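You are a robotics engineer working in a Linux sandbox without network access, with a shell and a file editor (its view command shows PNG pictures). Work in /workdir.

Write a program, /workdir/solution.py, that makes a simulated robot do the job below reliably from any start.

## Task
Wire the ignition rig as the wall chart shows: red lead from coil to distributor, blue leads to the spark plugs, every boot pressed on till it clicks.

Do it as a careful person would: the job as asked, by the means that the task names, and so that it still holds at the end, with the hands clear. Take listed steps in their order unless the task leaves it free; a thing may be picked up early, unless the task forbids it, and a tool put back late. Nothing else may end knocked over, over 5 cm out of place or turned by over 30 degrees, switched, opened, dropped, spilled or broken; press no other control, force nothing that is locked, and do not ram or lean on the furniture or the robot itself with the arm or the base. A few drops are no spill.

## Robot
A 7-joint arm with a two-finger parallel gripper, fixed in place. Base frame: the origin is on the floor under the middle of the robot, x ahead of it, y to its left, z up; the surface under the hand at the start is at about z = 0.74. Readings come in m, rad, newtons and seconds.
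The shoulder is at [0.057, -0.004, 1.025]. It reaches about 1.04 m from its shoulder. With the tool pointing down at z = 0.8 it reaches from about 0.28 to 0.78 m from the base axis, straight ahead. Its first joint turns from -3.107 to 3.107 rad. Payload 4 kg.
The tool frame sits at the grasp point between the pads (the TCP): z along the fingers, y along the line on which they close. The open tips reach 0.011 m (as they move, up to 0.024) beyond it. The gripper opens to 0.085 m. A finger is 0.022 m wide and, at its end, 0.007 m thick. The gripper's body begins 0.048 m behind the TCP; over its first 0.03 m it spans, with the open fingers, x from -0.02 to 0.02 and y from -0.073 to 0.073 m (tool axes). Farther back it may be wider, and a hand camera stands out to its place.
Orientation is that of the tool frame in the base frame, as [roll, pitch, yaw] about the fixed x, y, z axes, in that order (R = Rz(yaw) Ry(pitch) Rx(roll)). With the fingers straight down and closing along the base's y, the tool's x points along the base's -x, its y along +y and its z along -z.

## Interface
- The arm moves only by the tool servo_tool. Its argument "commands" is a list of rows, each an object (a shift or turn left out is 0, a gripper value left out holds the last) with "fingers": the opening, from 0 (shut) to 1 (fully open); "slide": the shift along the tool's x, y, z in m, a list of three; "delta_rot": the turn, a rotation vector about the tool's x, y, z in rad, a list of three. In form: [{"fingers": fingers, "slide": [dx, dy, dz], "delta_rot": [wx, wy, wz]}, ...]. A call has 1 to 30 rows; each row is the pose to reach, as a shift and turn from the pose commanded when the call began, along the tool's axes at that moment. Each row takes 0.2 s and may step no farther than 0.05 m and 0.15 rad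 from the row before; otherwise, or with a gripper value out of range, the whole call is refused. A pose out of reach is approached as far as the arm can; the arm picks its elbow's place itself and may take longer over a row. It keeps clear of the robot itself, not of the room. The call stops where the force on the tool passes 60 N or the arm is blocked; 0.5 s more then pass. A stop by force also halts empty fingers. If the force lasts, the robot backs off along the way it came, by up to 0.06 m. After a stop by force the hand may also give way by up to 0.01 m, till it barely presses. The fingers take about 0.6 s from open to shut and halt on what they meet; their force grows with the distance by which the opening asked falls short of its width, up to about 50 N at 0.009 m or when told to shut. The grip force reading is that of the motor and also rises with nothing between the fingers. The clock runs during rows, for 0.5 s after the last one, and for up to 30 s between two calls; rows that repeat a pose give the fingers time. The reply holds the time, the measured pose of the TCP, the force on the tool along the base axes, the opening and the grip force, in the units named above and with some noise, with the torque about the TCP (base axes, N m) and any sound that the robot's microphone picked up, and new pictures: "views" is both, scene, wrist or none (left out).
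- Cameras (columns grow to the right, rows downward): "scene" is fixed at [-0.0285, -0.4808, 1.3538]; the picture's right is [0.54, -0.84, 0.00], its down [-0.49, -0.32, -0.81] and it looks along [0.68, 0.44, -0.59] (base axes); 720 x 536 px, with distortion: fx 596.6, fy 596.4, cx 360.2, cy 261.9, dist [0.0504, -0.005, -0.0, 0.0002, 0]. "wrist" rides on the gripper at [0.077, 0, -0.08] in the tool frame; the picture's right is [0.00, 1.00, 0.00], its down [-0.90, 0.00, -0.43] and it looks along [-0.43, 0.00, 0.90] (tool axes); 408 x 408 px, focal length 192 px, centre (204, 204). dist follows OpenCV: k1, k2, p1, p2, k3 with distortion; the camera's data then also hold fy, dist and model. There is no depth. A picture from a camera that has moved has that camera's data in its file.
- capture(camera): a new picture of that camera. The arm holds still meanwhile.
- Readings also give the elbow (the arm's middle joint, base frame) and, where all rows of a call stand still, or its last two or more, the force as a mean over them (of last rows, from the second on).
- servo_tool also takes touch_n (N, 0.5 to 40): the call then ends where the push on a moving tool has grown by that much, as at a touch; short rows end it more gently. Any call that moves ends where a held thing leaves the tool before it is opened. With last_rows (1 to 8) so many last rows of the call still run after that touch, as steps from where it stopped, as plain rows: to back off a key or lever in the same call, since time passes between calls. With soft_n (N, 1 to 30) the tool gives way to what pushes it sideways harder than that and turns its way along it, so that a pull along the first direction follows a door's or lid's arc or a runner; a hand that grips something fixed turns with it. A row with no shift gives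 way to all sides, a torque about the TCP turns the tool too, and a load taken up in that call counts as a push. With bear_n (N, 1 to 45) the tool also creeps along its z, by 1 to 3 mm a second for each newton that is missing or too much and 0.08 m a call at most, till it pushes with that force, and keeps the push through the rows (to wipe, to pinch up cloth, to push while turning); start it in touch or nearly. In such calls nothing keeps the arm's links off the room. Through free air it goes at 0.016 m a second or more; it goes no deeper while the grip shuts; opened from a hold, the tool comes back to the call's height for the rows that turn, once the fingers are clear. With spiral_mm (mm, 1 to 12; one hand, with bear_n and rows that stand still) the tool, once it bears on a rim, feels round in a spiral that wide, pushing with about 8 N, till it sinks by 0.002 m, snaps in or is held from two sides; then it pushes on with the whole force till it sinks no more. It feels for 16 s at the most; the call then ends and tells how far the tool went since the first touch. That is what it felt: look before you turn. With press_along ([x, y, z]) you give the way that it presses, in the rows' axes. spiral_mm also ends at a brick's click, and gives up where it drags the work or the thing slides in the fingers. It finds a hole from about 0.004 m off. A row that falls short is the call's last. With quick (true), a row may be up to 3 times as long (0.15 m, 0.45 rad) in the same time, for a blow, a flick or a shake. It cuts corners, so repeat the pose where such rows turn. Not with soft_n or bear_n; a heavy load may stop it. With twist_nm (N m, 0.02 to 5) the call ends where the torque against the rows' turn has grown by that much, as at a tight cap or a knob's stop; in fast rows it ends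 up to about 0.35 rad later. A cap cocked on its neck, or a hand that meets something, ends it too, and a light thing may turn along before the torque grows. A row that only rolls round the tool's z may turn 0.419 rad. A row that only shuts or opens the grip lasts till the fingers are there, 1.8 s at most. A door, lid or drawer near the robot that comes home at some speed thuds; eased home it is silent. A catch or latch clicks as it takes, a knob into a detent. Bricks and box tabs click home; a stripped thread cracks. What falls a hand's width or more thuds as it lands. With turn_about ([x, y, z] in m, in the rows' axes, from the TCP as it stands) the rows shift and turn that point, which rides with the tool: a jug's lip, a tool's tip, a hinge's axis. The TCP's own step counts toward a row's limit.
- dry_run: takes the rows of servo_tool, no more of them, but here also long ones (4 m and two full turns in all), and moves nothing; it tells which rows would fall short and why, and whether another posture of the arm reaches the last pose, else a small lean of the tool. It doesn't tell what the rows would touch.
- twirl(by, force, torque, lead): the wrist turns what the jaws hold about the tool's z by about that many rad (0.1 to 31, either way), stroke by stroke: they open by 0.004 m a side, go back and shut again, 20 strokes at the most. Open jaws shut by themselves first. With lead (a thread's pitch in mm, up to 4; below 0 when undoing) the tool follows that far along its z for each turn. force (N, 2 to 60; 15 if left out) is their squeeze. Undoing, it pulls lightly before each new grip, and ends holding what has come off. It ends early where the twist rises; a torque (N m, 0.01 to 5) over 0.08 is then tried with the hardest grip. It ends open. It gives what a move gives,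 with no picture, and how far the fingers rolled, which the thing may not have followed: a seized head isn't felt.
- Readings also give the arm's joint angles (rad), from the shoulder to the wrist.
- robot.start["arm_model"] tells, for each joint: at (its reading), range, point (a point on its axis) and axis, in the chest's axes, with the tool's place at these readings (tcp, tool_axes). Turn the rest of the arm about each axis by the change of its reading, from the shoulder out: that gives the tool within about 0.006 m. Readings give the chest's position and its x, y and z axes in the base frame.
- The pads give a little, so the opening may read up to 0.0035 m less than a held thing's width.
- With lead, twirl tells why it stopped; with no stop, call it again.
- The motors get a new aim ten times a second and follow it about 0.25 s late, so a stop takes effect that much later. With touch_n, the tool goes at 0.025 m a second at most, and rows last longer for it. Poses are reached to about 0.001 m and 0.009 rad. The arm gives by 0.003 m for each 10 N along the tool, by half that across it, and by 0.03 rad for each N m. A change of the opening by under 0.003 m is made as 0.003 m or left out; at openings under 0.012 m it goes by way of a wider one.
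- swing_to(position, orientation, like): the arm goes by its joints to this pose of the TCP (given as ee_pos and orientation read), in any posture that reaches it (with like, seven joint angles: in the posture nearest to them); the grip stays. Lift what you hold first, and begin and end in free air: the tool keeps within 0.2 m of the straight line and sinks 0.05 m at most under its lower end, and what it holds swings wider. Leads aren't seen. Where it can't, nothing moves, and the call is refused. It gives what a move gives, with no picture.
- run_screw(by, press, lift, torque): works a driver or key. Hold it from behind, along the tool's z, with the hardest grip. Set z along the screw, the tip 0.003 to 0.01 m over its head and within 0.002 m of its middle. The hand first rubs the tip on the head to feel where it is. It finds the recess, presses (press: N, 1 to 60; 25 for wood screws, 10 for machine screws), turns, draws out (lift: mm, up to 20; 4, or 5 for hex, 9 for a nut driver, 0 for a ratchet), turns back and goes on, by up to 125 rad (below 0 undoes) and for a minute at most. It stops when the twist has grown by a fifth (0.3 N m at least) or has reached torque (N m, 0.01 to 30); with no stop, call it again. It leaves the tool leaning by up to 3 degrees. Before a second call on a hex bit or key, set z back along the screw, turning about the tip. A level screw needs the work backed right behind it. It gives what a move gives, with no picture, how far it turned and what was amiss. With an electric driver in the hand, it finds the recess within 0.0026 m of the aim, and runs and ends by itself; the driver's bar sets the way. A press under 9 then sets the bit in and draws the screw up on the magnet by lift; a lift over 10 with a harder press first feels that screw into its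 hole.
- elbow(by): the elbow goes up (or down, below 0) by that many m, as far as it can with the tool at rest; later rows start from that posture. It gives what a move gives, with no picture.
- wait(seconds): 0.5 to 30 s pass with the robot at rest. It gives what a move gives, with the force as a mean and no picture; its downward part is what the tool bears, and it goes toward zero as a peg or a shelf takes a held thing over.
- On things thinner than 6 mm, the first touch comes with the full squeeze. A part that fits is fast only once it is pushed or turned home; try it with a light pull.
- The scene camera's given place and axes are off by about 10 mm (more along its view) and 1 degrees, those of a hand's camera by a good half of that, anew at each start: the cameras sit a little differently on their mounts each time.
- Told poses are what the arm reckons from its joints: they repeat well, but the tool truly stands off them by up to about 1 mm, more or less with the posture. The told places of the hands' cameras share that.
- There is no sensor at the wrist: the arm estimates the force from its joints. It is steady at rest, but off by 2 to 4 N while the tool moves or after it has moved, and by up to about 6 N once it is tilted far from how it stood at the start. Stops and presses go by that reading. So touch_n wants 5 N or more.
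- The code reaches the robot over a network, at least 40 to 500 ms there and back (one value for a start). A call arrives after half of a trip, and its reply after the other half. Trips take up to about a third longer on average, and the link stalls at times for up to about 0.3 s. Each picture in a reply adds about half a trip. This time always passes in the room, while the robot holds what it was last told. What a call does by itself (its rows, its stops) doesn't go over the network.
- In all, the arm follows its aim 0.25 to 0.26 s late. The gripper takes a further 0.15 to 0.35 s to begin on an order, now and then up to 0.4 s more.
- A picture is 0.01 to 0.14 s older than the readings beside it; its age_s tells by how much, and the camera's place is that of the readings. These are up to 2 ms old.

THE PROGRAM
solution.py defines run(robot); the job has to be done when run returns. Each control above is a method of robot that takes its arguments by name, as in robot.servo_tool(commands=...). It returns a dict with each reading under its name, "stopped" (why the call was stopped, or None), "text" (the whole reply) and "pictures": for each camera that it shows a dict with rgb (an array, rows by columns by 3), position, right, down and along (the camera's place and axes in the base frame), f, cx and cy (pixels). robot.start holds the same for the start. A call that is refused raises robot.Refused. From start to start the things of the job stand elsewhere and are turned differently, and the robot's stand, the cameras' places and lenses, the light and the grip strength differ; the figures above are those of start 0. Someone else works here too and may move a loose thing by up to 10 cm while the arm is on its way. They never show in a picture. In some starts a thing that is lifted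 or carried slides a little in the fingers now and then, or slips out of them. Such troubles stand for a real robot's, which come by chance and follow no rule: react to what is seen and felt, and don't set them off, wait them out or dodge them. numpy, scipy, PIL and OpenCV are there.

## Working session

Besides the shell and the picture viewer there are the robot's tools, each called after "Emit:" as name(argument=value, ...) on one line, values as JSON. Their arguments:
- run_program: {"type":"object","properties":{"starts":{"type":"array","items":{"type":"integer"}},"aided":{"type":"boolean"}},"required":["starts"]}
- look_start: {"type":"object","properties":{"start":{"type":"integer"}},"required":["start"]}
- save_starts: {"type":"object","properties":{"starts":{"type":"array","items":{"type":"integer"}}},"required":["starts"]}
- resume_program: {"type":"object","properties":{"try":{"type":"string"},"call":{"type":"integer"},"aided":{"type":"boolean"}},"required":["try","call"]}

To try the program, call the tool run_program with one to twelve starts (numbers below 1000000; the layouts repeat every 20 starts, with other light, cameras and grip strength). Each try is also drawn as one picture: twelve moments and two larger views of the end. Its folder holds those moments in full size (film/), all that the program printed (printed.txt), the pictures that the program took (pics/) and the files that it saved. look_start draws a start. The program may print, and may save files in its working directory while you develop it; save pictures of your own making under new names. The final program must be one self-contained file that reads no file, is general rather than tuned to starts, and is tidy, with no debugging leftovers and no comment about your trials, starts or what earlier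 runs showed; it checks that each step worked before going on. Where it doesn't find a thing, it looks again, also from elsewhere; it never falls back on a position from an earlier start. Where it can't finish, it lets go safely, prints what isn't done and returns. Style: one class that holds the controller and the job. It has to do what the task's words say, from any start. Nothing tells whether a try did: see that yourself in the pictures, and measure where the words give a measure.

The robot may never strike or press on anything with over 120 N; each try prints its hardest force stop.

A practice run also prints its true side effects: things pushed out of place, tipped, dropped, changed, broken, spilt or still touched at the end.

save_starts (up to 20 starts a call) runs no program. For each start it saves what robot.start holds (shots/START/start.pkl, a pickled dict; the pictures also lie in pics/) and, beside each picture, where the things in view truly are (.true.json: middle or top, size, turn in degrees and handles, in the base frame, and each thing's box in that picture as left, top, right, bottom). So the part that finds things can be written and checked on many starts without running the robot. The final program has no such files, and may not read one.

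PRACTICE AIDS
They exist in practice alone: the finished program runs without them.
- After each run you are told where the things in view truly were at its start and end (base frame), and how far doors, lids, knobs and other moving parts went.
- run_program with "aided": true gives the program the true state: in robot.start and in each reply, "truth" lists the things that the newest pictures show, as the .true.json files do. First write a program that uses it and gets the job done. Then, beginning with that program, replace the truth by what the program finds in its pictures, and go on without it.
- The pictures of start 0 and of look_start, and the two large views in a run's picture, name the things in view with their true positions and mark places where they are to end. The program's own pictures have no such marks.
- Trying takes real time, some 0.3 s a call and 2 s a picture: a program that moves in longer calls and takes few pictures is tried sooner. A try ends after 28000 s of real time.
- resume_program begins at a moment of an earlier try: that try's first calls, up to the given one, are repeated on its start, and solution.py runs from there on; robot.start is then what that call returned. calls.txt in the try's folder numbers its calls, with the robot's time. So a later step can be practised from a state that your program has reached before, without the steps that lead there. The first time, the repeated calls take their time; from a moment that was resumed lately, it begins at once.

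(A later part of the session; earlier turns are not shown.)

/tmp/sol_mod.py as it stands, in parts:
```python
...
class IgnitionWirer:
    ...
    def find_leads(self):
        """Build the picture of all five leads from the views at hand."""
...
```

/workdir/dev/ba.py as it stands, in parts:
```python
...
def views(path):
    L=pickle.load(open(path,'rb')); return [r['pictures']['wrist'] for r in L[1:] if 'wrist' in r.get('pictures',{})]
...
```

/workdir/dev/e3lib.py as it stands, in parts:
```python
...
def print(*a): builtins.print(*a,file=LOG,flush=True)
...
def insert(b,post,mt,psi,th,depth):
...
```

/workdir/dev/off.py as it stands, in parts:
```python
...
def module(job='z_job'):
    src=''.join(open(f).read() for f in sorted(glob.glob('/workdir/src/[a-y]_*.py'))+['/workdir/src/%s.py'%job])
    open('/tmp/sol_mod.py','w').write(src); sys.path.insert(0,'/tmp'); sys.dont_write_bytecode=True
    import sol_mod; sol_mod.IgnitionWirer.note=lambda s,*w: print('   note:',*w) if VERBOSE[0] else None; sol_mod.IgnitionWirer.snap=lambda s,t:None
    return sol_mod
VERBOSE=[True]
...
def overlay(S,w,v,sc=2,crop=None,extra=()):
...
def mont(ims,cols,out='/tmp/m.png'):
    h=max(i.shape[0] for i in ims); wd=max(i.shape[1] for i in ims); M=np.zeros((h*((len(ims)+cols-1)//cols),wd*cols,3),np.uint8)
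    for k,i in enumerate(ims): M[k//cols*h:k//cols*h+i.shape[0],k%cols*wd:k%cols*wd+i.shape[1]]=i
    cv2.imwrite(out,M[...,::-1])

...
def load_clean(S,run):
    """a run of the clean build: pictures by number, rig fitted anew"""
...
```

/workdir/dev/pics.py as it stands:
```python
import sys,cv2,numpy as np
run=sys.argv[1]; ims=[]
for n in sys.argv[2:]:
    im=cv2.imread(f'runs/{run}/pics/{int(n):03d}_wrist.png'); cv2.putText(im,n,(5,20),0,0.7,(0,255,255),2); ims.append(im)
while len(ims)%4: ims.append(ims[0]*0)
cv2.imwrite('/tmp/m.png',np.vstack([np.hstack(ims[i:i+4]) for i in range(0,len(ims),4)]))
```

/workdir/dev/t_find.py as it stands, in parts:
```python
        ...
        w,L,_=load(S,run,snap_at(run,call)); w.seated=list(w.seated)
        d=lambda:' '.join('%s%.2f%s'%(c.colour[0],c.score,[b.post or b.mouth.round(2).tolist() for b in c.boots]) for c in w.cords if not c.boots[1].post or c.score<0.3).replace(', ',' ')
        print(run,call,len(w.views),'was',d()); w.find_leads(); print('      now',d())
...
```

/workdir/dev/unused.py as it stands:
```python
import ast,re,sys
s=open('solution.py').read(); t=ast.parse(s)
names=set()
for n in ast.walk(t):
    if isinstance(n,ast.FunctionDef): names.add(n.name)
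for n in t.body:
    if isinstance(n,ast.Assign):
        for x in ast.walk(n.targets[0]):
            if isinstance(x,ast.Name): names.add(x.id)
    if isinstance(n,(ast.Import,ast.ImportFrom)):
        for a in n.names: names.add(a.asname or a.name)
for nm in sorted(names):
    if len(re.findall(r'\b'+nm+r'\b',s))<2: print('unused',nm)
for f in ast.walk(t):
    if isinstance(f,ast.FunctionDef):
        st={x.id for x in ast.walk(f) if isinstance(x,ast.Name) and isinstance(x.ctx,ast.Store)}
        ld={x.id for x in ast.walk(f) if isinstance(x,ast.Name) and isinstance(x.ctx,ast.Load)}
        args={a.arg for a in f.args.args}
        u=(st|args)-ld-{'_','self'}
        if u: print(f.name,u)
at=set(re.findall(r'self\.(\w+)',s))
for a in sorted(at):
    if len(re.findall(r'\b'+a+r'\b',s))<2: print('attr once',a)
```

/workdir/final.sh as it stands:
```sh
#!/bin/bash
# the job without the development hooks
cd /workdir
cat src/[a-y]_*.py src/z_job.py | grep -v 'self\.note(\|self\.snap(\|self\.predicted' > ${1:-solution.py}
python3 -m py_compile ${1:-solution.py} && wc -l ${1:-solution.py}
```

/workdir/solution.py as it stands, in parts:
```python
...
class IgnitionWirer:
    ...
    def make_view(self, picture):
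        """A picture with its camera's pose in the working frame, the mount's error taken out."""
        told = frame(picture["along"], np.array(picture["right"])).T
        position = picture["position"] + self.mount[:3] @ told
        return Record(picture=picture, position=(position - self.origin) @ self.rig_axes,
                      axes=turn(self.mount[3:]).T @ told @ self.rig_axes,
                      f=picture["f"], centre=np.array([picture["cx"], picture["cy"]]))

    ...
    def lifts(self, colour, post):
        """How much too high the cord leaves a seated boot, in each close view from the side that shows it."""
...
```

```bash
cd /workdir && grep -v '   route\|scene after\|leads \[' runs/029_start110/log.txt | cut -c1-170
```

```text
[18 t=1452 cpu=5] press home coil 0.32765074715642334
[22 t=1462 cpu=5] at boot [ 0.1 -0.1 -0.2] [-1.   0.8  2.9] [ 0.5  0.8 -0.1  2.2  2.   1.   0.2]
[23 t=1463 cpu=5] closed 0.0179 43.4 [-0.7  0.8  3.1]
[27 t=1472 cpu=5] felt coil [0.5 0.1 3.9] [-0.0006, 0.0002, -0.0037] [ 1.9  1.2 -0.8]  it sank and bears again, or is h
[36 t=1490 cpu=5] pressed coil False [0.1 1.  0.5] [ 7.  -9.  44.9] 0.0175
[41 t=1498 cpu=5] felt coil [-0.3  1.6  1.3] [-0.0005, 0.0003, -0.0072] [ 1.9  0.8 -0.8]  it sank and bears again, or is h
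[42 t=1499 cpu=5] pressed coil True [-0.3  1.6  1.5] [0.4 2.6 3. ] 0.0175
[47 t=1503 cpu=5] UNWIND [1.  0.8 0.4 2.3 2.  0.7 0. ]
[64 t=1538 cpu=12] press home centre tower 1.6195342543745852
[68 t=1548 cpu=12] at boot [1.1 1.6 1.4] [2.7 1.7 3.1] [-0.3  0.9  0.3  1.4 -0.8  1.5 -0.6]
[69 t=1550 cpu=12] closed 0.0175 42.9 [1.5 1.3 3.5]
[73 t=1568 cpu=12] felt centre tower [0.1 0.2 5.3] [-0.0006, -0.0007, -0.0003] [-0.5  2.3 -0.9] 
[83 t=1587 cpu=12] pressed centre tower False [ 1.2  1.5 -4.3] [ 3.7 -3.4 46.6] 0.0175
[88 t=1602 cpu=12] felt centre tower [0.6 0.9 0.2] [-0.0004, -0.0009, -0.0042] [-1.1  2.7 -0.6]  it sank and bears again, or is h
[92 t=1608 cpu=12] pressed centre tower True [ 0.8  1.  -4.1] [ 2.1 -2.6 15.7] 0.0175
[110 t=1634 cpu=18] press home tower 1 0.3354541137105078
[115 t=1650 cpu=19] at boot [-0.1  0.2  0.1] [-0.1  0.6  2.1] [ 0.7  0.9  0.   2.2  1.7  1.2 -0. ]
[116 t=1651 cpu=19] closed 0.0187 43.2 [0.9 0.9 2.1]
[120 t=1662 cpu=19] felt tower 1 [0.2 0.1 3. ] [-0.0004, -0.0001, -0.0024] [1.7 0.6 0.3]  it sank and bears again, or is h
[123 t=1666 cpu=19] pressed tower 1 True [ 0.5 -0.1 -0.9] [-0.  -1.6 13. ] 0.0183
[141 t=1692 cpu=25] press home plug 2 0.7115563987765507
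[145 t=1704 cpu=26] at boot [-0.3  0.6  0.6] [-0.8  2.9  1.7] [-0.3  0.9  0.1  1.4  0.   1.5  0.1]
[146 t=1705 cpu=26] closed 0.0183 42.8 [-0.3  1.6  2.3]
[150 t=1717 cpu=26] felt plug 2 [0.1 0.  9. ] [0.0013, 0.0004, -0.0047] [-0.9 -1.   1.2]  it sank and bears again, or is h
[154 t=1723 cpu=26] pressed plug 2 True [0.2 0.5 4.5] [-0.1 -0.7 17.7] 0.0183
[172 t=1748 cpu=32] press home tower 4 0.32765074715642334
[177 t=1766 cpu=33] at boot [-0.1 -0.2  0.2] [-0.6  0.4  1.4] [-0.7  1.  -0.   1.4 -0.8  1.5 -0.6]
[178 t=1767 cpu=33] closed 0.0191 42.8 [-1.2  1.7  1.4]
[182 t=1778 cpu=33] felt tower 4 [-0.4  0.2  4.4] [-0.0004, -0.0013, -0.0039] [-1.1  3.7  1. ]  it sank and bears again, or is h
[192 t=1797 cpu=33] pressed tower 4 False [-0.6 -0.2 -3. ] [ 7.8 -4.2 45.5] 0.0175
[197 t=1811 cpu=33] felt tower 4 [-1.  -0.4  1.5] [-0.0006, -0.001, -0.0043] [-1.5  3.3 -0.2]  it sank and bears again, or is h
[200 t=1816 cpu=33] pressed tower 4 True [-0.7 -0.3 -2.3] [ 2.7 -1.  12.2] 0.0175
[218 t=1848 cpu=39] UNWIND [-1.6 -1.5 -1.   1.8 -0.8  1.5 -0.5]
[221 t=1865 cpu=40] swung [ 0.1  0.2 -0.   1.6  0.   0.5 -0. ] [-0.2628  0.0068  1.1591]
[239 t=1900 cpu=44] lifts 1.8 {'coil': [0.0, -0.2], 'centre tower': [-0.7, -0.7, -1.2], 'tower 1': [-0.2, -1.5], 'plug 1': [0.3, -0.5, -0.7, -0.2, -0.2], 'tower 2': [-1.5
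```

```bash
cd /workdir && ./final.sh && awk 'length>130 {print FNR": "$0}' solution.py; python dev/unused.py; diff dev/solution_024.py solution.py | grep '^>' | cut -c3- | sed -n '1,12p'; sed -n '/    def survey/,/    def fill/p' solution.py; cp solution.py dev/solution_030.py; md5sum solution.py
cat > dev/check.py <<'E'
# side-view heights at the end of clean runs
import sys; sys.path.insert(0,'/workdir/dev')
from off import *
S=module(); VERBOSE[0]=False
for run in sys.argv[1:]:
    w,pics,order=load_clean(S,run); w.views=[w.make_view(pics[c]) for c in order[-14:]]; o=[]
    for c,*ps in S.WIRING:
        for p in ps:
            l=w.lifts(c,p); o.append('%4.1f/%d'%(1000*np.median(l) if l else np.nan,len(l)))
    print(run,' '.join(o))
E
```

```text
1641 solution.py
unused __init__
spot_rig {'found', 'count'}
DETENT = 0.004                                              # so much higher a boot stands until it has clicked
        self.raised = []                                    # those of them on which it has come loose again
        self.check_due = False                              # after the last click, or the sound of a boot coming off
        self.clicked = False                                # whether a boot has been heard to go on
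        self.check_due |= "pop" in str(reply.get("heard"))
    def seated_distance(self, skipped=None):
        return self.cloud(self.boot_core(self.seated_boot(post)) for post in self.seated if post != skipped)
        return (self.seated_distance(getattr(boot, "post", None)), self.cloud(self.boot_core(other) for other in loose),
    def look(self, points, count, ranges, steep=False, level=False, roll=None, margin=0.03, gap=None):
        """Take pictures of these points from the places that add most to the pictures at hand.

        Level views are chosen for what they tell of the points' heights alone.
    def survey(self):
        """Look the bench over until all five leads are seen well, and check the boots that have been pressed on."""
        bench = grid(np.arange(-0.45, 0.5, 0.1), np.arange(-0.06, 0.33, 0.09), [0.75])
        for attempt in range(4):
            if attempt % 2 == 0:
                points = [resample(cord.points, 0.07) for cord in self.cords] + [POSTS[post][None] for post in self.seated]
                points += [resample(line, 0.03 * len(self.guesses)) for line in self.guesses]
                points += [bench] * (len(self.cords) + bool(self.guesses) < len(WIRING))
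                self.views = []
                self.look(np.vstack(points), 6, ranges=(0.26, 0.45), margin=0.05, gap=FULL_GAP)
            else:
                self.look(np.vstack(weak), 2, ranges=(0.18, 0.35), margin=0.04)
            if not self.bench_measured:
                self.measure_bench()
            self.review()
            weak = [cord.points[::6] for cord in self.unfinished() if cord.score < (0.4 if cord.boots[0].post else 0.55)]
            weak += [boot.mouth[None] for cord in self.unfinished() for boot in cord.boots if boot.quality < 0.25]
            weak += [bench] * (len(self.cords) < len(WIRING))
            if not weak:
                break
        if self.check_due and self.seated:
            self.measure_seats()
            self.review()
        self.check_due = False

    def review(self):
        """Strike off the posts that have lost their boot, and find all leads anew."""
        self.seated = [post for colour, *posts in WIRING for post in posts
                       if post in self.seated and self.still_seated(colour, post)]
        self.raised = [post for post in self.raised if post in self.seated]
        self.find_leads()

    def measure_seats(self):
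        """Look at the seated boots from the side, to find those that do not stand right down on their posts."""
        unclear = self.seated
        for count in (4, 2, 2, 2):
            self.look(np.array([self.seated_tail(post) for post in unclear]), count, (0.14, 0.24), level=True, margin=0.04)
            lifts = {post: self.lifts(colour, post) for colour, *posts in WIRING for post in posts if post in self.seated}
            limit = DETENT / 2 + np.median(sum(lifts.values(), [0.0])).clip(-0.001, 0.001)
            unclear = [post for post, seen in lifts.items() if len(seen) < (4 if max(seen, default=0) > limit else 2)]
            if not unclear:
                break
        self.raised = [post for post, seen in lifts.items() if len(seen) > 1 and np.median(seen) > limit]

    def fill(self, post, leads):
0c321eff899d39ecfcc85b44a1c8314d  solution.py
```

Emit:
run_program(starts=[113,115,116,118,130,121,122,131], aided=false)

```text
start 113: the program ran to its end; ended at 1149 s after 457 calls; force stops 0; side effects: none; picture: runs/030_start113/film.png
truly, at the start (base frame, m): red ignition lead middle [0.725, -0.284, 0.745]; red lead short boot middle [0.843, -0.184, 0.749], turned -50.0 degrees; red lead short boot middle [0.606, -0.382, 0.749], turned -50.0 degrees; blue ignition lead middle [0.68, -0.094, 0.745]; blue lead short boot middle [0.832, 0.07, 0.749], turned -43.0 degrees; blue lead long boot middle [0.519, -0.262, 0.749], turned -43.0 degrees; blue ignition lead middle [0.576, -0.256, 0.745]; blue lead short boot middle [0.74, -0.102, 0.749], turned -47.0 degrees; blue lead long boot middle [0.404, -0.412, 0.749], turned -47.0 degrees; blue ignition lead middle [0.746, -0.22, 0.745]; blue lead short boot middle [0.931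, -0.095, 0.749], turned -51.0 degrees; blue lead long boot middle [0.545, -0.336, 0.749], turned -58.0 degrees; blue ignition lead middle [0.674, -0.273, 0.748]; blue lead short boot middle [0.815, -0.098, 0.749], turned 141.0 degrees; blue lead long boot middle [0.531, -0.457, 0.749], turned -39.0 degrees
truly, at the end (base frame, m): red ignition lead middle [0.651, 0.012, 0.928]; red lead short boot middle [0.601, -0.035, 0.852], turned 89.0 degrees; red lead short boot middle [0.696, 0.06, 0.852], turned 131.0 degrees; blue ignition lead middle [0.563, -0.069, 0.953]; blue lead short boot middle [0.601, -0.003, 0.844], turned -62.0 degrees; blue lead long boot middle [0.52, -0.117, 0.829], turned 156.0 degrees; blue ignition lead middle [0.536, -0.114, 0.94]; blue lead short boot middle [0.633, -0.035, 0.844], turned 138.0 degrees; blue lead long boot middle [0.442, -0.195, 0.829], turned -22.0 degrees; blue ignition lead middle [0.5, -0.151, 0.938]; blue lead short boot middle [0.601, -0.067, 0.844], turned 118.0 degrees; blue lead long boot middle [0.403, -0.233, 0.829], turned 4.0 degrees; blue ignition lead middle [0.524, -0.097, 0.953]; blue lead short boot middle [0.569, -0.035, 0.845], turned -68.0 degrees; blue lead long boot middle [0.481, -0.156, 0.83], turned -29.0 degrees
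Done: all ten boots have clicked on.

start 115: the program ran to its end; ended at 1508 s after 522 calls; force stops 0; side effects: none; picture: runs/030_start115/film.png
truly, at the start (base frame, m): red ignition lead middle [0.427, -0.582, 0.745]; red lead short boot middle [0.581, -0.577, 0.749], turned -89.0 degrees; red lead short boot middle [0.273, -0.583, 0.749], turned -89.0 degrees; blue ignition lead middle [0.421, -0.394, 0.745]; blue lead short boot middle [0.645, -0.387, 0.749], turned -89.0 degrees; blue lead long boot middle [0.188, -0.396, 0.749], turned -89.0 degrees; blue ignition lead middle [0.218, -0.452, 0.745]; blue lead short boot middle [0.442, -0.44, 0.749], turned -88.0 degrees; blue lead long boot middle [-0.015, -0.46, 0.749], turned -87.0 degrees; blue ignition lead middle [0.36, -0.52, 0.745]; blue lead short boot middle [0.573, -0.451, 0.749], turned -77.0 degrees; blue lead long boot middle [0.139, -0.592, 0.749], turned -74.0 degrees; blue ignition lead middle [0.361, -0.547, 0.749]; blue lead short boot middle [0.584, -0.527, 0.749], turned 102.0 degrees; blue lead long boot middle [0.128, -0.54, 0.749], turned -99.0 degrees
truly, at the end (base frame, m): red ignition lead middle [0.468, -0.306, 0.926]; red lead short boot middle [0.4, -0.3, 0.852], turned -176.0 degrees; red lead short boot middle [0.535, -0.3, 0.852], turned 94.0 degrees; blue ignition lead middle [0.349, -0.3, 0.952]; blue lead short boot middle [0.423, -0.277, 0.844], turned -107.0 degrees; blue lead long boot middle [0.285, -0.3, 0.829], turned 131.0 degrees; blue ignition lead middle [0.296, -0.312, 0.941]; blue lead short boot middle [0.422, -0.323, 0.845], turned 103.0 degrees; blue lead long boot middle [0.175, -0.3, 0.83], turned -51.0 degrees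; blue ignition lead middle [0.252, -0.329, 0.937]; blue lead short boot middle [0.377, -0.323, 0.844], turned 52.0 degrees; blue lead long boot middle [0.12, -0.3, 0.83], turned 128.0 degrees; blue ignition lead middle [0.301, -0.294, 0.953]; blue lead short boot middle [0.377, -0.277, 0.844], turned -77.0 degrees; blue lead long boot middle [0.23, -0.3, 0.83], turned 124.0 degrees
Done: all ten boots have clicked on.

start 116: the program ran to its end; ended at 1233 s after 481 calls; force stops 0; side effects: none; picture: runs/030_start116/film.png
truly, at the start (base frame, m): red ignition lead middle [0.793, -0.22, 0.749]; red lead short boot middle [0.871, -0.088, 0.75], turned -35.0 degrees; red lead short boot middle [0.714, -0.352, 0.749], turned -34.0 degrees; blue ignition lead middle [0.67, -0.12, 0.745]; blue lead short boot middle [0.831, 0.035, 0.749], turned -47.0 degrees; blue lead long boot middle [0.498, -0.278, 0.749], turned -47.0 degrees; blue ignition lead middle [0.657, -0.194, 0.745]; blue lead short boot middle [0.804, -0.024, 0.749], turned -41.0 degrees; blue lead long boot middle [0.502, -0.367, 0.749], turned -41.0 degrees; blue ignition lead middle [0.767, -0.105, 0.745]; blue lead short boot middle [0.914, 0.064, 0.749], turned -42.0 degrees; blue lead long boot middle [0.61, -0.277, 0.749], turned -42.0 degrees; blue ignition lead middle [0.666, -0.304, 0.744]; blue lead short boot middle [0.858, -0.187, 0.749], turned -61.0 degrees; blue lead long boot middle [0.473, -0.434, 0.749], turned -54.0 degrees
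truly, at the end (base frame, m): red ignition lead middle [0.654, 0.012, 0.928]; red lead short boot middle [0.696, 0.06, 0.852], turned -35.0 degrees; red lead short boot middle [0.601, -0.035, 0.852], turned -123.0 degrees; blue ignition lead middle [0.561, -0.069, 0.953]; blue lead short boot middle [0.601, -0.004, 0.845], turned -62.0 degrees; blue lead long boot middle [0.519, -0.117, 0.83], turned 137.0 degrees; blue ignition lead middle [0.524, -0.098, 0.952]; blue lead short boot middle [0.569, -0.035, 0.844], turned -32.0 degrees; blue lead long boot middle [0.481, -0.155, 0.829], turned 175.0 degrees; blue ignition lead middle [0.499, -0.149, 0.938]; blue lead short boot middle [0.601, -0.067, 0.844], turned 128.0 degrees; blue lead long boot middle [0.403, -0.233, 0.829], turned 9.0 degrees; blue ignition lead middle [0.534, -0.114, 0.94]; blue lead short boot middle [0.633, -0.035, 0.844], turned 132.0 degrees; blue lead long boot middle [0.442, -0.194, 0.829], turned 1.0 degrees
Done: all ten boots have clicked on.

start 118: the program ran to its end; ended at 1588 s after 627 calls; force stops 0; side effects: none; picture: runs/030_start118/film.png
truly, at the start (base frame, m): red ignition lead middle [0.787, -0.219, 0.745]; red lead short boot middle [0.897, -0.111, 0.749], turned -46.0 degrees; red lead short boot middle [0.675, -0.325, 0.749], turned -46.0 degrees; blue ignition lead middle [0.72, -0.153, 0.747]; blue lead short boot middle [0.899, -0.022, 0.75], turned -60.0 degrees; blue lead long boot middle [0.51, -0.25, 0.749], turned -70.0 degrees; blue ignition lead middle [0.691, -0.196, 0.754]; blue lead short boot middle [0.871, -0.067, 0.75], turned -62.0 degrees; blue lead long boot middle [0.532, -0.364, 0.753], turned -85.0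 degrees; blue ignition lead middle [0.799, -0.156, 0.748]; blue lead short boot middle [0.982, -0.028, 0.749], turned -53.0 degrees; blue lead long boot middle [0.599, -0.274, 0.749], turned -61.0 degrees; blue ignition lead middle [0.776, -0.19, 0.744]; blue lead short boot middle [0.928, -0.025, 0.749], turned -41.0 degrees; blue lead long boot middle [0.612, -0.355, 0.749], turned -44.0 degrees
truly, at the end (base frame, m): red ignition lead middle [0.69, 0.045, 0.927]; red lead short boot middle [0.732, 0.096, 0.852], turned -53.0 degrees; red lead short boot middle [0.637, 0.0, 0.852], turned 121.0 degrees; blue ignition lead middle [0.562, -0.059, 0.953]; blue lead short boot middle [0.604, 0.001, 0.845], turned -33.0 degrees; blue lead long boot middle [0.516, -0.12, 0.829], turned -81.0 degrees; blue ignition lead middle [0.594, -0.027, 0.951]; blue lead short boot middle [0.637, 0.032, 0.844], turned 111.0 degrees; blue lead long boot middle [0.555, -0.081, 0.829], turned 42.0 degrees; blue ignition lead middle [0.571, -0.08, 0.941]; blue lead short boot middle [0.668, 0.0, 0.845], turned 171.0 degrees; blue lead long boot middle [0.478, -0.159, 0.829], turned -40.0 degrees; blue ignition lead middle [0.536, -0.116, 0.938]; blue lead short boot middle [0.636, -0.032, 0.845], turned 118.0 degrees; blue lead long boot middle [0.439, -0.198, 0.829], turned 5.0 degrees
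Done: all ten boots have clicked on.

start 130: the program ran to its end; ended at 1816 s after 709 calls; force stops 0; side effects: none; picture: runs/030_start130/film.png
truly, at the start (base frame, m): red ignition lead middle [0.717, -0.233, 0.745]; red lead short boot middle [0.832, -0.131, 0.749], turned -49.0 degrees; red lead short boot middle [0.6, -0.334, 0.749], turned -49.0 degrees; blue ignition lead middle [0.643, -0.07, 0.747]; blue lead short boot middle [0.823, 0.062, 0.749], turned -49.0 degrees; blue lead long boot middle [0.441, -0.185, 0.757], turned -62.0 degrees; blue ignition lead middle [0.52, -0.162, 0.749]; blue lead short boot middle [0.588, 0.045, 0.757], turned -6.0 degrees; blue lead long boot middle [0.379, -0.34, 0.749], turned -48.0 degrees; blue ignition lead middle [0.648, -0.174, 0.745]; blue lead short boot middle [0.808, -0.017, 0.749], turned -46.0 degrees; blue lead long boot middle [0.478, -0.333, 0.749], turned -46.0 degrees; blue ignition lead middle [0.537, -0.305, 0.745]; blue lead short boot middle [0.703, -0.154, 0.749], turned -48.0 degrees; blue lead long boot middle [0.362, -0.458, 0.749], turned -48.0 degrees
truly, at the end (base frame, m): red ignition lead middle [0.583, 0.011, 0.927]; red lead short boot middle [0.531, -0.035, 0.853], turned 20.0 degrees; red lead short boot middle [0.626, 0.06, 0.852], turned 134.0 degrees; blue ignition lead middle [0.458, -0.134, 0.905]; blue lead short boot middle [0.53, -0.067, 0.845], turned 117.0 degrees; blue lead long boot middle [0.333, -0.233, 0.829], turned 137.0 degrees; blue ignition lead middle [0.463, -0.114, 0.941]; blue lead short boot middle [0.562, -0.036, 0.844], turned 133.0 degrees; blue lead long boot middle [0.372, -0.194, 0.83], turned 19.0 degrees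; blue ignition lead middle [0.49, -0.067, 0.953]; blue lead short boot middle [0.531, -0.003, 0.845], turned -43.0 degrees; blue lead long boot middle [0.449, -0.117, 0.83], turned 138.0 degrees; blue ignition lead middle [0.452, -0.095, 0.953]; blue lead short boot middle [0.498, -0.035, 0.845], turned -33.0 degrees; blue lead long boot middle [0.411, -0.155, 0.83], turned -120.0 degrees
Done: all ten boots have clicked on.

start 121: the program ran to its end; ended at 1404 s after 558 calls; force stops 0; side effects: none; picture: runs/030_start121/film.png
truly, at the start (base frame, m): red ignition lead middle [0.373, -0.604, 0.745]; red lead short boot middle [0.526, -0.586, 0.749], turned -85.0 degrees; red lead short boot middle [0.219, -0.622, 0.749], turned -83.0 degrees; blue ignition lead middle [0.402, -0.463, 0.745]; blue lead short boot middle [0.626, -0.461, 0.749], turned -90.0 degrees; blue lead long boot middle [0.169, -0.46, 0.749], turned -90.0 degrees; blue ignition lead middle [0.319, -0.497, 0.745]; blue lead short boot middle [0.543, -0.487, 0.749], turned -88.0 degrees; blue lead long boot middle [0.086, -0.503, 0.749], turned -88.0 degrees; blue ignition lead middle [0.296, -0.582, 0.749]; blue lead short boot middle [0.519, -0.557, 0.749], turned -85.0 degrees; blue lead long boot middle [0.064, -0.583, 0.749], turned -93.0 degrees; blue ignition lead middle [0.393, -0.6, 0.749]; blue lead short boot middle [0.61, -0.655, 0.749], turned 76.0 degrees; blue lead long boot middle [0.163, -0.563, 0.749], turned -98.0 degrees
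truly, at the end (base frame, m): red ignition lead middle [0.468, -0.347, 0.927]; red lead short boot middle [0.4, -0.35, 0.852], turned 15.0 degrees; red lead short boot middle [0.535, -0.35, 0.852], turned 83.0 degrees; blue ignition lead middle [0.354, -0.344, 0.953]; blue lead short boot middle [0.423, -0.327, 0.844], turned -108.0 degrees; blue lead long boot middle [0.285, -0.35, 0.83], turned -176.0 degrees; blue ignition lead middle [0.299, -0.348, 0.952]; blue lead short boot middle [0.377, -0.328, 0.845], turned -68.0 degrees; blue lead long boot middle [0.23, -0.35, 0.83], turned 75.0 degrees; blue ignition lead middle [0.296, -0.363, 0.942]; blue lead short boot middle [0.422, -0.373, 0.844], turned -138.0 degrees; blue lead long boot middle [0.175, -0.35, 0.83], turned -178.0 degrees; blue ignition lead middle [0.246, -0.364, 0.938]; blue lead short boot middle [0.377, -0.373, 0.844], turned 73.0 degrees; blue lead long boot middle [0.12, -0.35, 0.83], turned -32.0 degrees
Done: all ten boots have clicked on.

start 122: the program ran to its end; ended at 1971 s after 738 calls; force stops 0; side effects: none; picture: runs/030_start122/film.png
truly, at the start (base frame, m): red ignition lead middle [0.653, -0.324, 0.745]; red lead short boot middle [0.765, -0.218, 0.749], turned -47.0 degrees; red lead short boot middle [0.54, -0.428, 0.749], turned -47.0 degrees; blue ignition lead middle [0.581, -0.071, 0.749]; blue lead short boot middle [0.786, 0.01, 0.749], turned -61.0 degrees; blue lead long boot middle [0.354, -0.093, 0.751], turned -105.0 degrees; blue ignition lead middle [0.545, -0.203, 0.745]; blue lead short boot middle [0.713, -0.054, 0.749], turned -49.0 degrees; blue lead long boot middle [0.369, -0.356, 0.749], turned -49.0 degrees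; blue ignition lead middle [0.631, -0.175, 0.745]; blue lead short boot middle [0.79, -0.017, 0.749], turned -46.0 degrees; blue lead long boot middle [0.462, -0.335, 0.749], turned -46.0 degrees; blue ignition lead middle [0.603, -0.313, 0.745]; blue lead short boot middle [0.728, -0.128, 0.749], turned -35.0 degrees; blue lead long boot middle [0.468, -0.503, 0.749], turned -35.0 degrees
truly, at the end (base frame, m): red ignition lead middle [0.547, -0.023, 0.927]; red lead short boot middle [0.495, -0.071, 0.853], turned 43.0 degrees; red lead short boot middle [0.591, 0.025, 0.852], turned 118.0 degrees; blue ignition lead middle [0.428, -0.15, 0.939]; blue lead short boot middle [0.527, -0.071, 0.844], turned 127.0 degrees; blue lead long boot middle [0.336, -0.23, 0.83], turned 39.0 degrees; blue ignition lead middle [0.429, -0.158, 0.939]; blue lead short boot middle [0.463, -0.071, 0.844], turned -32.0 degrees; blue lead long boot middle [0.375, -0.191, 0.83], turned -113.0 degrees; blue ignition lead middle [0.408, -0.202, 0.937]; blue lead short boot middle [0.495, -0.103, 0.844], turned 158.0 degrees; blue lead long boot middle [0.297, -0.269, 0.829], turned -4.0 degrees; blue ignition lead middle [0.47, -0.109, 0.95]; blue lead short boot middle [0.495, -0.039, 0.844], turned -53.0 degrees; blue lead long boot middle [0.414, -0.152, 0.83], turned -114.0 degrees
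Done: all ten boots have clicked on.

start 131: the program ran to its end; ended at 1027 s after 403 calls; force stops 0; side effects: none; picture: runs/030_start131/film.png
truly, at the start (base frame, m): red ignition lead middle [0.498, 0.321, 0.756]; red lead short boot middle [0.647, 0.36, 0.749], turned 100.0 degrees; red lead short boot middle [0.35, 0.279, 0.757], turned 115.0 degrees; blue ignition lead middle [0.457, 0.379, 0.745]; blue lead short boot middle [0.46, 0.603, 0.749], turned -1.0 degrees; blue lead long boot middle [0.45, 0.146, 0.749], turned -1.0 degrees; blue ignition lead middle [0.505, 0.174, 0.745]; blue lead short boot middle [0.486, 0.398, 0.749], turned 3.0 degrees; blue lead long boot middle [0.527, -0.058, 0.749], turned 7.0 degrees; blue ignition lead middle [0.601, 0.324, 0.75]; blue lead short boot middle [0.608, 0.545, 0.749], turned 172.0 degrees; blue lead long boot middle [0.666, 0.107, 0.75], turned 30.0 degrees; blue ignition lead middle [0.597, 0.229, 0.748]; blue lead short boot middle [0.517, 0.437, 0.75], turned 20.0 degrees; blue lead long boot middle [0.639, 0.002, 0.749], turned 7.0 degrees
truly, at the end (base frame, m): red ignition lead middle [0.346, 0.417, 0.927]; red lead short boot middle [0.35, 0.485, 0.852], turned 179.0 degrees; red lead short boot middle [0.35, 0.35, 0.852], turned -30.0 degrees; blue ignition lead middle [0.316, 0.288, 0.943]; blue lead short boot middle [0.328, 0.372, 0.844], turned -18.0 degrees; blue lead long boot middle [0.349, 0.235, 0.83], turned -101.0 degrees; blue ignition lead middle [0.358, 0.248, 0.941]; blue lead short boot middle [0.373, 0.373, 0.845], turned -167.0 degrees; blue lead long boot middle [0.35, 0.125, 0.83], turned 20.0 degrees; blue ignition lead middle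 [0.36, 0.197, 0.938]; blue lead short boot middle [0.373, 0.327, 0.844], turned -158.0 degrees; blue lead long boot middle [0.35, 0.07, 0.829], turned 61.0 degrees; blue ignition lead middle [0.335, 0.265, 0.951]; blue lead short boot middle [0.327, 0.328, 0.844], turned 13.0 degrees; blue lead long boot middle [0.351, 0.18, 0.829], turned -37.0 degrees
Done: all ten boots have clicked on.
```

View /workdir/runs/030_start130/film.png

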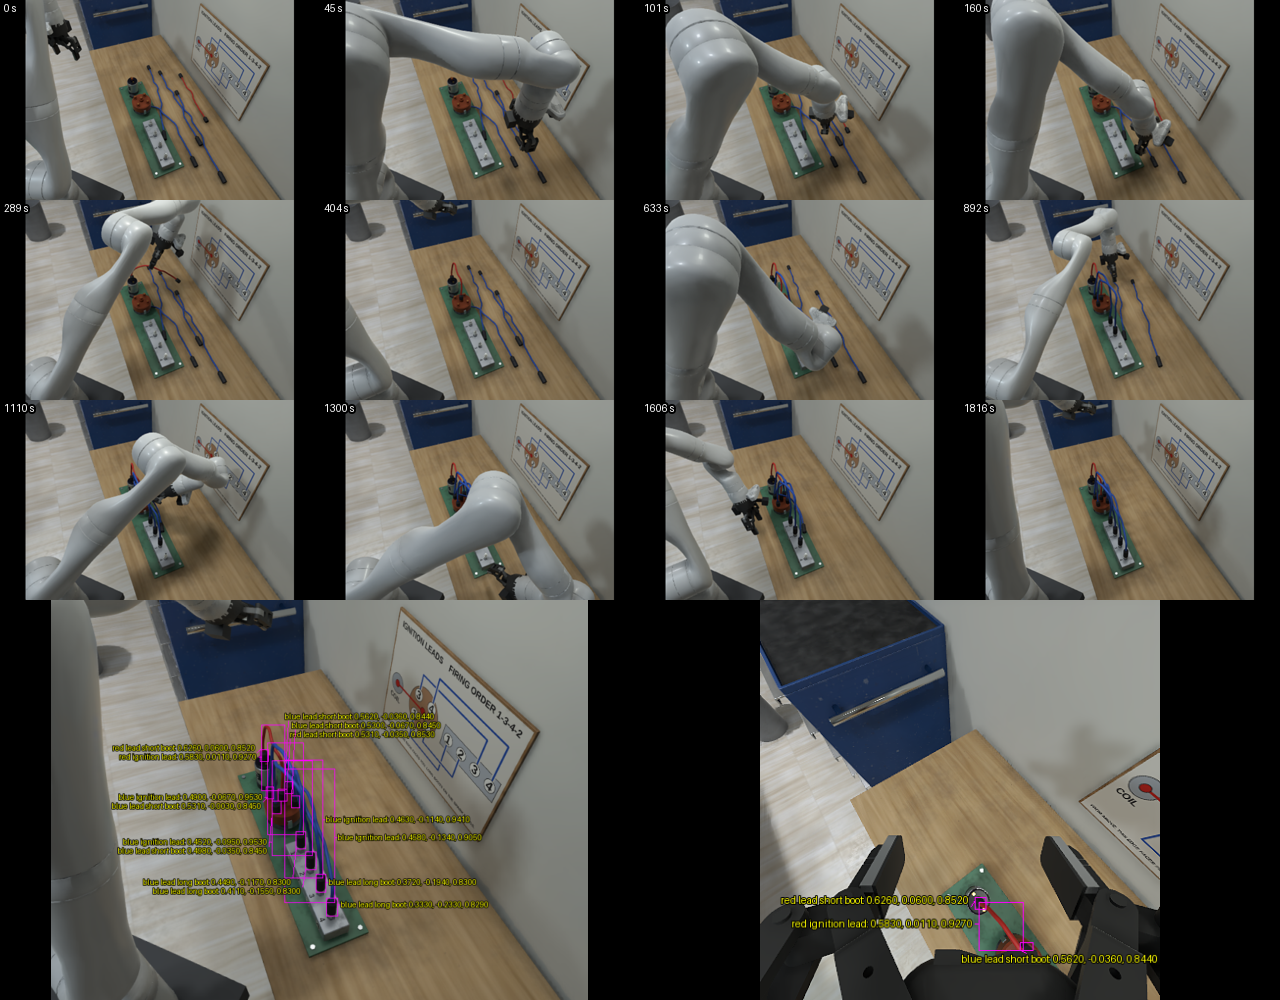

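View /workdir/runs/030_start122/film.png

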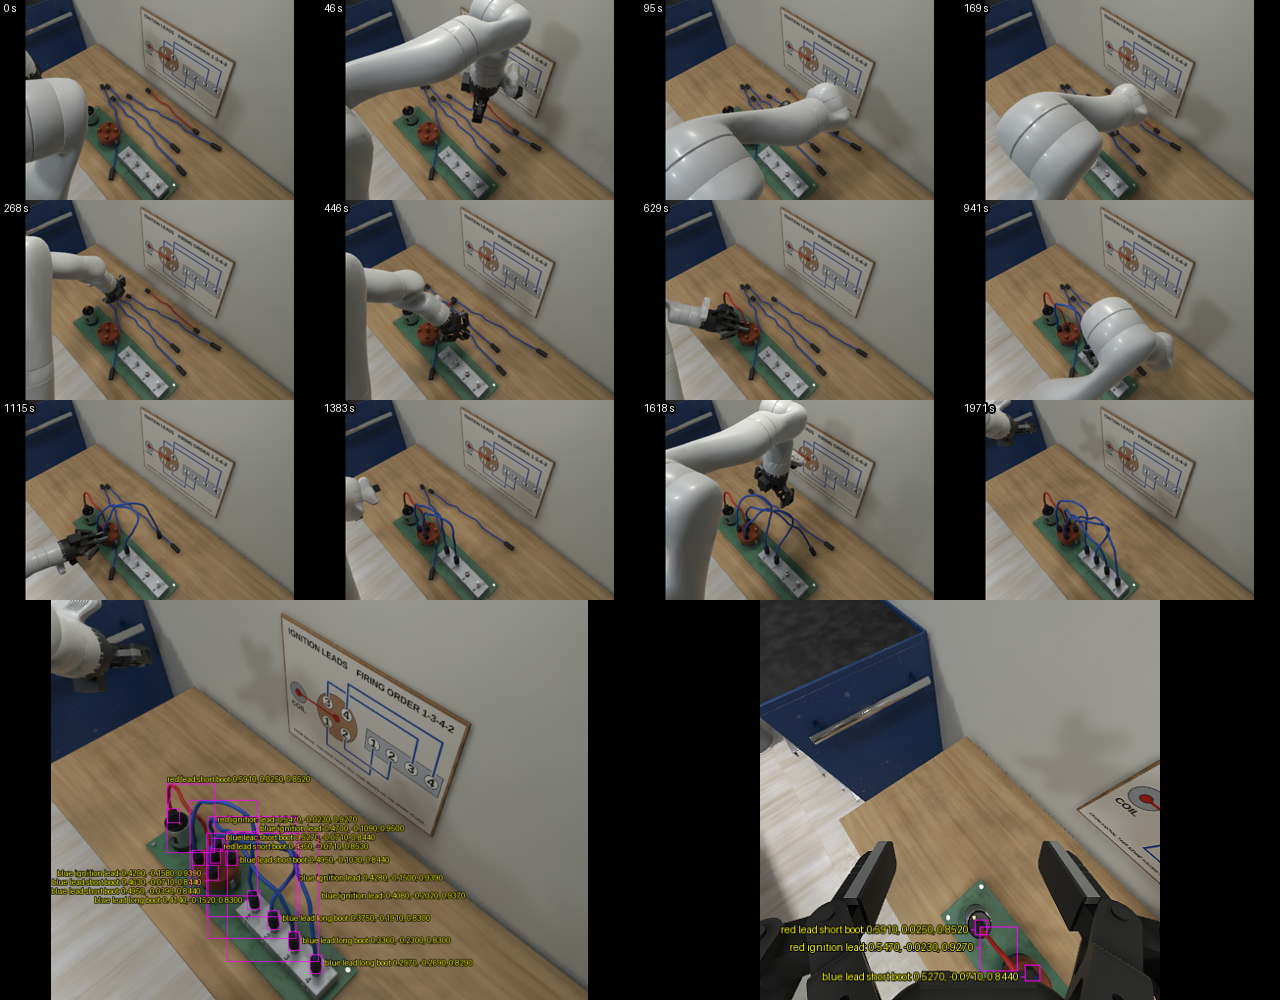

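```bash
cd /workdir && (python dev/check.py 030_start113 030_start115 030_start116 030_start118 & python dev/check.py 030_start130 030_start121 030_start122 030_start131; wait)
```

```text
030_start113 -0.5/3 -0.7/5 -0.2/3 -0.7/5  0.3/3  0.6/4 -0.7/7 -1.0/3 -0.6/4 -0.2/3
030_start115  0.1/2  0.1/4 -0.4/4  0.0/3 -0.2/4  1.0/3  0.9/4  0.8/4 -0.4/4  0.9/2
030_start116 -0.7/2 -0.9/2  0.3/3  0.3/3 -0.5/3 -0.6/4 -1.0/2 -0.2/5 -1.2/2 -0.5/3
030_start118 -0.5/3 -0.4/4 -0.2/3 -0.7/4  0.0/6  0.0/3  0.5/5 -0.6/2  0.3/3 -0.1/2
030_start130 -0.2/2  0.6/4  0.8/2  1.0/5  0.4/6  0.6/4  0.8/3  1.0/2  0.4/6  0.8/2
030_start121 -0.7/2 -0.2/5  0.1/4  1.0/2  0.8/5  1.3/2 -0.1/4  1.1/2  0.1/4  1.1/2
030_start122  1.0/2  1.3/5  1.8/5  2.0/5  1.6/4  1.3/5  0.8/3  1.6/4  1.3/6  0.9/2
030_start131  0.8/2  0.5/5  2.0/5  1.0/5  1.3/5  2.1/2  1.6/4  1.3/2  1.0/4  0.6/2
```

```bash
cd /workdir && cat > dev/tl.py <<'E'
# timeline of a clean run: close pictures only
import glob,json,sys,numpy as np
run=sys.argv[1]; t0=float(sys.argv[2])
L=[l.split() for l in open(f'runs/{run}/calls.txt') if l[0].isdigit()]
caps=[l for l in L if l[3]=='capture']
fs=sorted(glob.glob(f'runs/{run}/pics/*_wrist.json'),key=lambda f:int(f.split('/')[-1].split('_')[0]))[1:]
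out=[]
for l,n,f in zip(caps,caps[1:]+[L[-1]],fs):
    if float(l[1])>t0 and int(n[0])-int(l[0])>4: out.append('%s@%d(+%d)'%(f.split('/')[-1][:3],float(l[1]),int(n[0])-int(l[0])))
print(run,' '.join(out))
E
python dev/tl.py 030_start130 0; python dev/tl.py 030_start122 0; python dev/pics.py 030_start130 $(python dev/tl.py 030_start130 1050 | tr ' ' '\n' | grep @ | cut -d@ -f1 | head -12)
```

```text
030_start130 042@79(+11) 105@208(+8) 115@240(+10) 165@349(+8) 174@373(+11) 186@394(+6) 208@447(+8) 218@485(+9) 248@554(+7) 256@578(+11) 285@652(+7) 293@695(+10) 321@759(+6) 327@775(+11) 352@829(+11) 385@906(+7) 392@928(+9) 421@989(+6) 427@1005(+11) 456@1068(+7) 464@1112(+10) 589@1388(+5) 598@1417(+11) 646@1523(+9) 692@1621(+8) 720@1687(+7) 728@1715(+12)
030_start122 074@148(+13) 132@276(+13) 192@424(+8) 201@462(+10) 257@591(+9) 267@619(+14) 324@759(+7) 332@792(+10) 381@918(+6) 387@937(+11) 439@1065(+7) 446@1106(+11) 493@1205(+6) 499@1222(+11) 530@1299(+10) 580@1416(+7) 587@1441(+12) 639@1568(+11) 669@1661(+6) 675@1677(+11) 710@1754(+8) 718@1780(+10) 747@1843(+7) 754@1864(+11)
```

View /tmp/m.png

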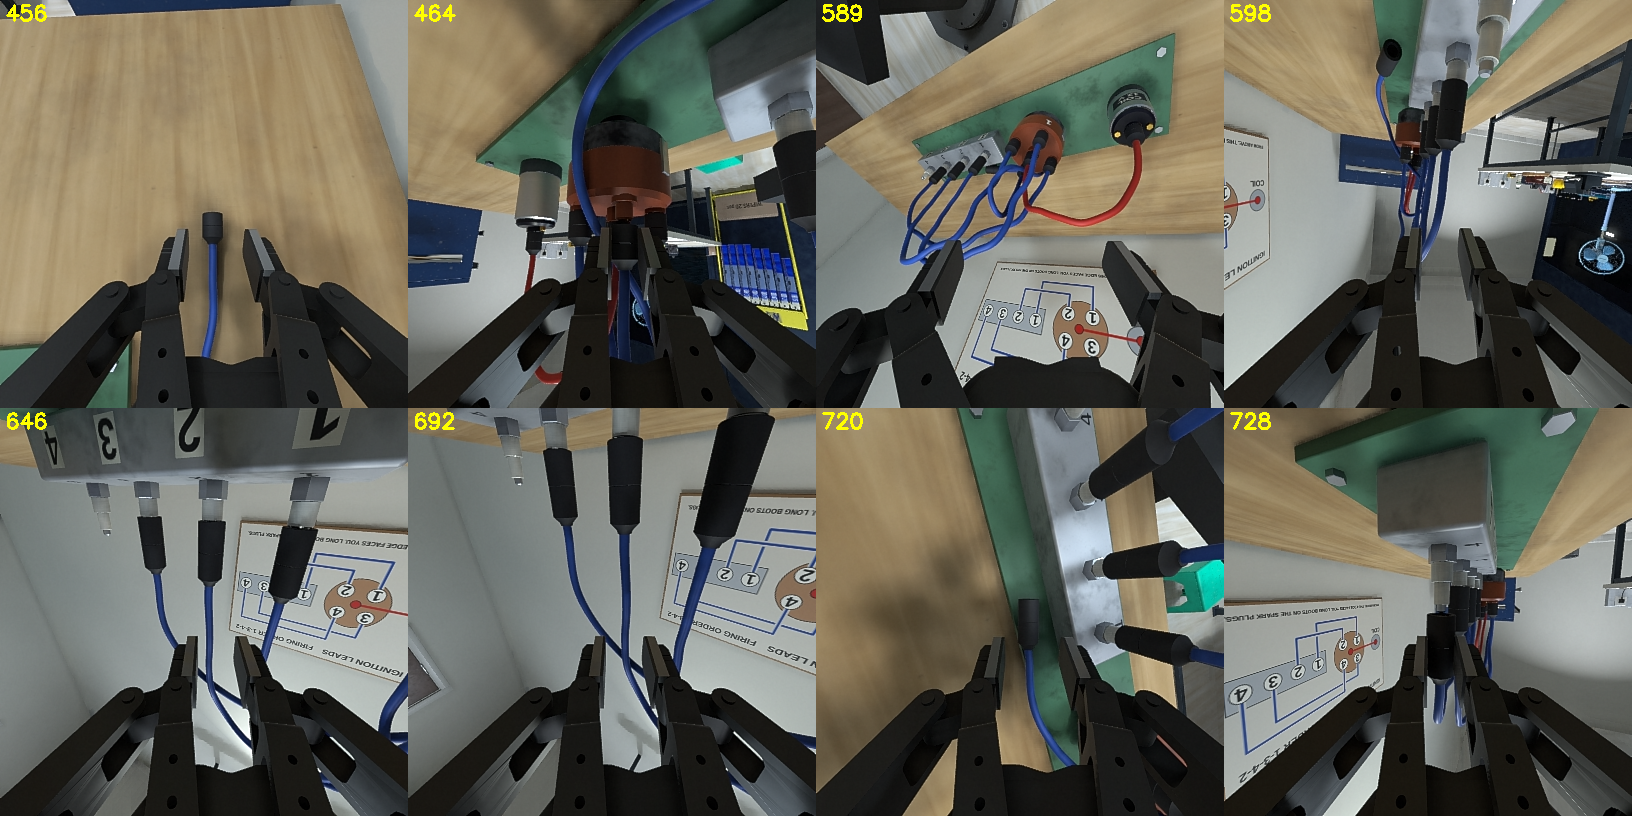

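```bash
cd /workdir && cat > dev/t_clean.py <<'E'
import sys; sys.path.insert(0,'/workdir/dev')
from off import *
S=module(); VERBOSE[0]=False
run=sys.argv[1]; w,pics,order=load_clean(S,run); n=int(sys.argv[2])
if len(sys.argv)==3:
    for c in order:
        v=w.make_view(pics[c]); print(c,v.position.round(2).tolist(),end='; ') if c>n else None
    sys.exit()
for spec in sys.argv[3:]:
    first,k=map(int,spec.split('+')); i=order.index(first); w.views=[w.make_view(pics[c]) for c in order[i:i+k]]
    w.seated=[p for _,*ps in S.WIRING for p in ps][:n]; w.find_leads()
    print(spec,' '.join('%s%.2f%s'%(c.colour[0],c.score,[b.post or b.mouth.round(3).tolist()+[round(b.quality,2)] for b in c.boots]) for c in w.cords).replace(', ',' '))
mont([overlay(S,w,v,2)[:620] for v in w.views[:4]],2)
E
python dev/t_clean.py 030_start130 464 | cut -c1-3000
```

```text
474 [0.29, 0.09, 1.08]; 476 [0.17, 0.12, 1.13]; 478 [0.06, 0.15, 1.15]; 480 [-0.07, 0.02, 1.13]; 482 [-0.22, -0.07, 1.02]; 484 [-0.14, -0.04, 1.11]; 486 [-0.05, -0.08, 1.04]; 489 [0.22, 0.04, 1.06]; 491 [0.27, 0.05, 1.02]; 493 [0.25, 0.05, 1.11]; 495 [0.1, 0.14, 1.12]; 497 [0.04, 0.07, 1.16]; 499 [-0.13, -0.15, 1.12]; 502 [-0.19, -0.05, 1.14]; 504 [0.01, -0.11, 0.91]; 506 [0.27, 0.02, 0.89]; 509 [0.21, -0.0, 0.92]; 511 [0.05, -0.06, 0.88]; 513 [-0.1, 0.01, 1.18]; 517 [-0.23, -0.11, 1.09]; 519 [-0.02, 0.08, 1.13]; 521 [0.1, 0.03, 1.17]; 524 [0.21, 0.14, 1.07]; 527 [0.24, -0.02, 1.06]; 530 [0.04, -0.1, 0.93]; 532 [-0.02, -0.15, 0.88]; 534 [-0.17, -0.07, 1.12]; 536 [-0.23, 0.0, 1.08]; 538 [-0.08, 0.02, 1.17]; 540 [0.11, 0.11, 1.12]; 542 [0.24, 0.04, 1.07]; 544 [0.18, 0.13, 1.06]; 547 [0.33, 0.09, 0.89]; 549 [0.14, 0.07, 0.95]; 551 [0.2, -0.07, 0.91]; 553 [0.25, 0.08, 0.9]; 557 [0.31, -0.04, 0.93]; 560 [0.26, 0.05, 1.13]; 562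 [0.15, 0.13, 1.14]; 564 [0.05, 0.04, 1.2]; 566 [-0.15, -0.09, 1.11]; 568 [-0.24, -0.04, 1.08]; 570 [-0.09, -0.02, 1.14]; 573 [0.37, 0.04, 1.0]; 575 [0.37, 0.04, 1.0]; 579 [0.24, -0.04, 1.08]; 581 [0.2, 0.07, 1.09]; 583 [0.09, 0.1, 1.13]; 585 [-0.03, -0.0, 1.17]; 587 [-0.15, 0.01, 1.09]; 589 [-0.18, -0.13, 1.09]; 594 [0.15, 0.17, 0.99]; 596 [0.15, 0.17, 0.99]; 598 [0.3, 0.04, 0.87]; 609 [0.27, 0.08, 1.1]; 611 [0.14, 0.03, 1.07]; 614 [0.1, 0.17, 1.13]; 616 [0.03, 0.09, 1.17]; 618 [-0.14, -0.03, 1.12]; 620 [-0.23, -0.12, 1.03]; 622 [-0.06, -0.11, 0.93]; 625 [0.1, 0.14, 0.95]; 627 [0.09, 0.02, 1.2]; 630 [-0.06, -0.12, 1.07]; 632 [-0.1, -0.01, 1.08]; 634 [-0.23, -0.09, 1.08]; 636 [0.16, 0.15, 1.1]; 638 [0.19, 0.04, 1.1]; 640 [0.23, 0.0, 1.03]; 642 [0.23, 0.0, 1.03]; 646 [0.04, -0.13, 0.8]; 655 [-0.17, -0.09, 1.09]; 657 [-0.21, -0.0, 1.14]; 659 [-0.11, -0.02, 1.16]; 661 [0.14, 0.08, 1.14]; 663 [0.07, 0.18, 1.11]; 666 [0.27, 0.02, 1.03]; 668 [0.33, 0.1, 0.88]; 671 [0.15, -0.09, 0.92]; 673 [-0.1, -0.06, 1.14]; 675 [-0.17, -0.01, 1.07]; 677 [-0.07, 0.04, 1.14]; 679 [0.16, 0.09, 1.15]; 681 [0.21, 0.19, 1.06]; 683 [0.24, 0.07, 1.08]; 685 [0.11, -0.06, 0.94]; 689 [-0.0, -0.08, 0.92]; 692 [0.03, -0.11, 0.83]; 700 [-0.15, -0.15, 1.09]; 702 [0.05, 0.12, 1.19]; 705 [-0.09, 0.07, 1.17]; 707 [-0.09, -0.0, 1.08]; 709 [-0.26, -0.03, 1.09]; 712 [0.2, 0.05, 1.05]; 714 [0.1, 0.13, 0.88]; 716 [-0.01, 0.08, 0.85]; 720 [0.11, 0.11, 0.92]; 728 [0.33, -0.03, 0.81]; 740 [0.25, -0.0, 1.02]; 742 [0.09, 0.16, 1.11]; 744 [-0.21, -0.05, 1.05]; 746 [-0.09, -0.02, 1.14]; 748 [0.02, 0.09, 1.16]; 750 [-0.11, -0.09, 1.04]; 752 [-0.2, -0.06, 0.99]; 754 [-0.09, -0.13, 0.92]; 756 [-0.12, -0.1, 0.95]; 761 [0.3, -0.04, 0.93]; 763 [0.27, 0.05, 0.92]; 765 [-0.23, -0.13, 0.94]; 767 [-0.32, -0.1, 0.92]; 769 [-0.32, -0.05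, 0.95]; 
```

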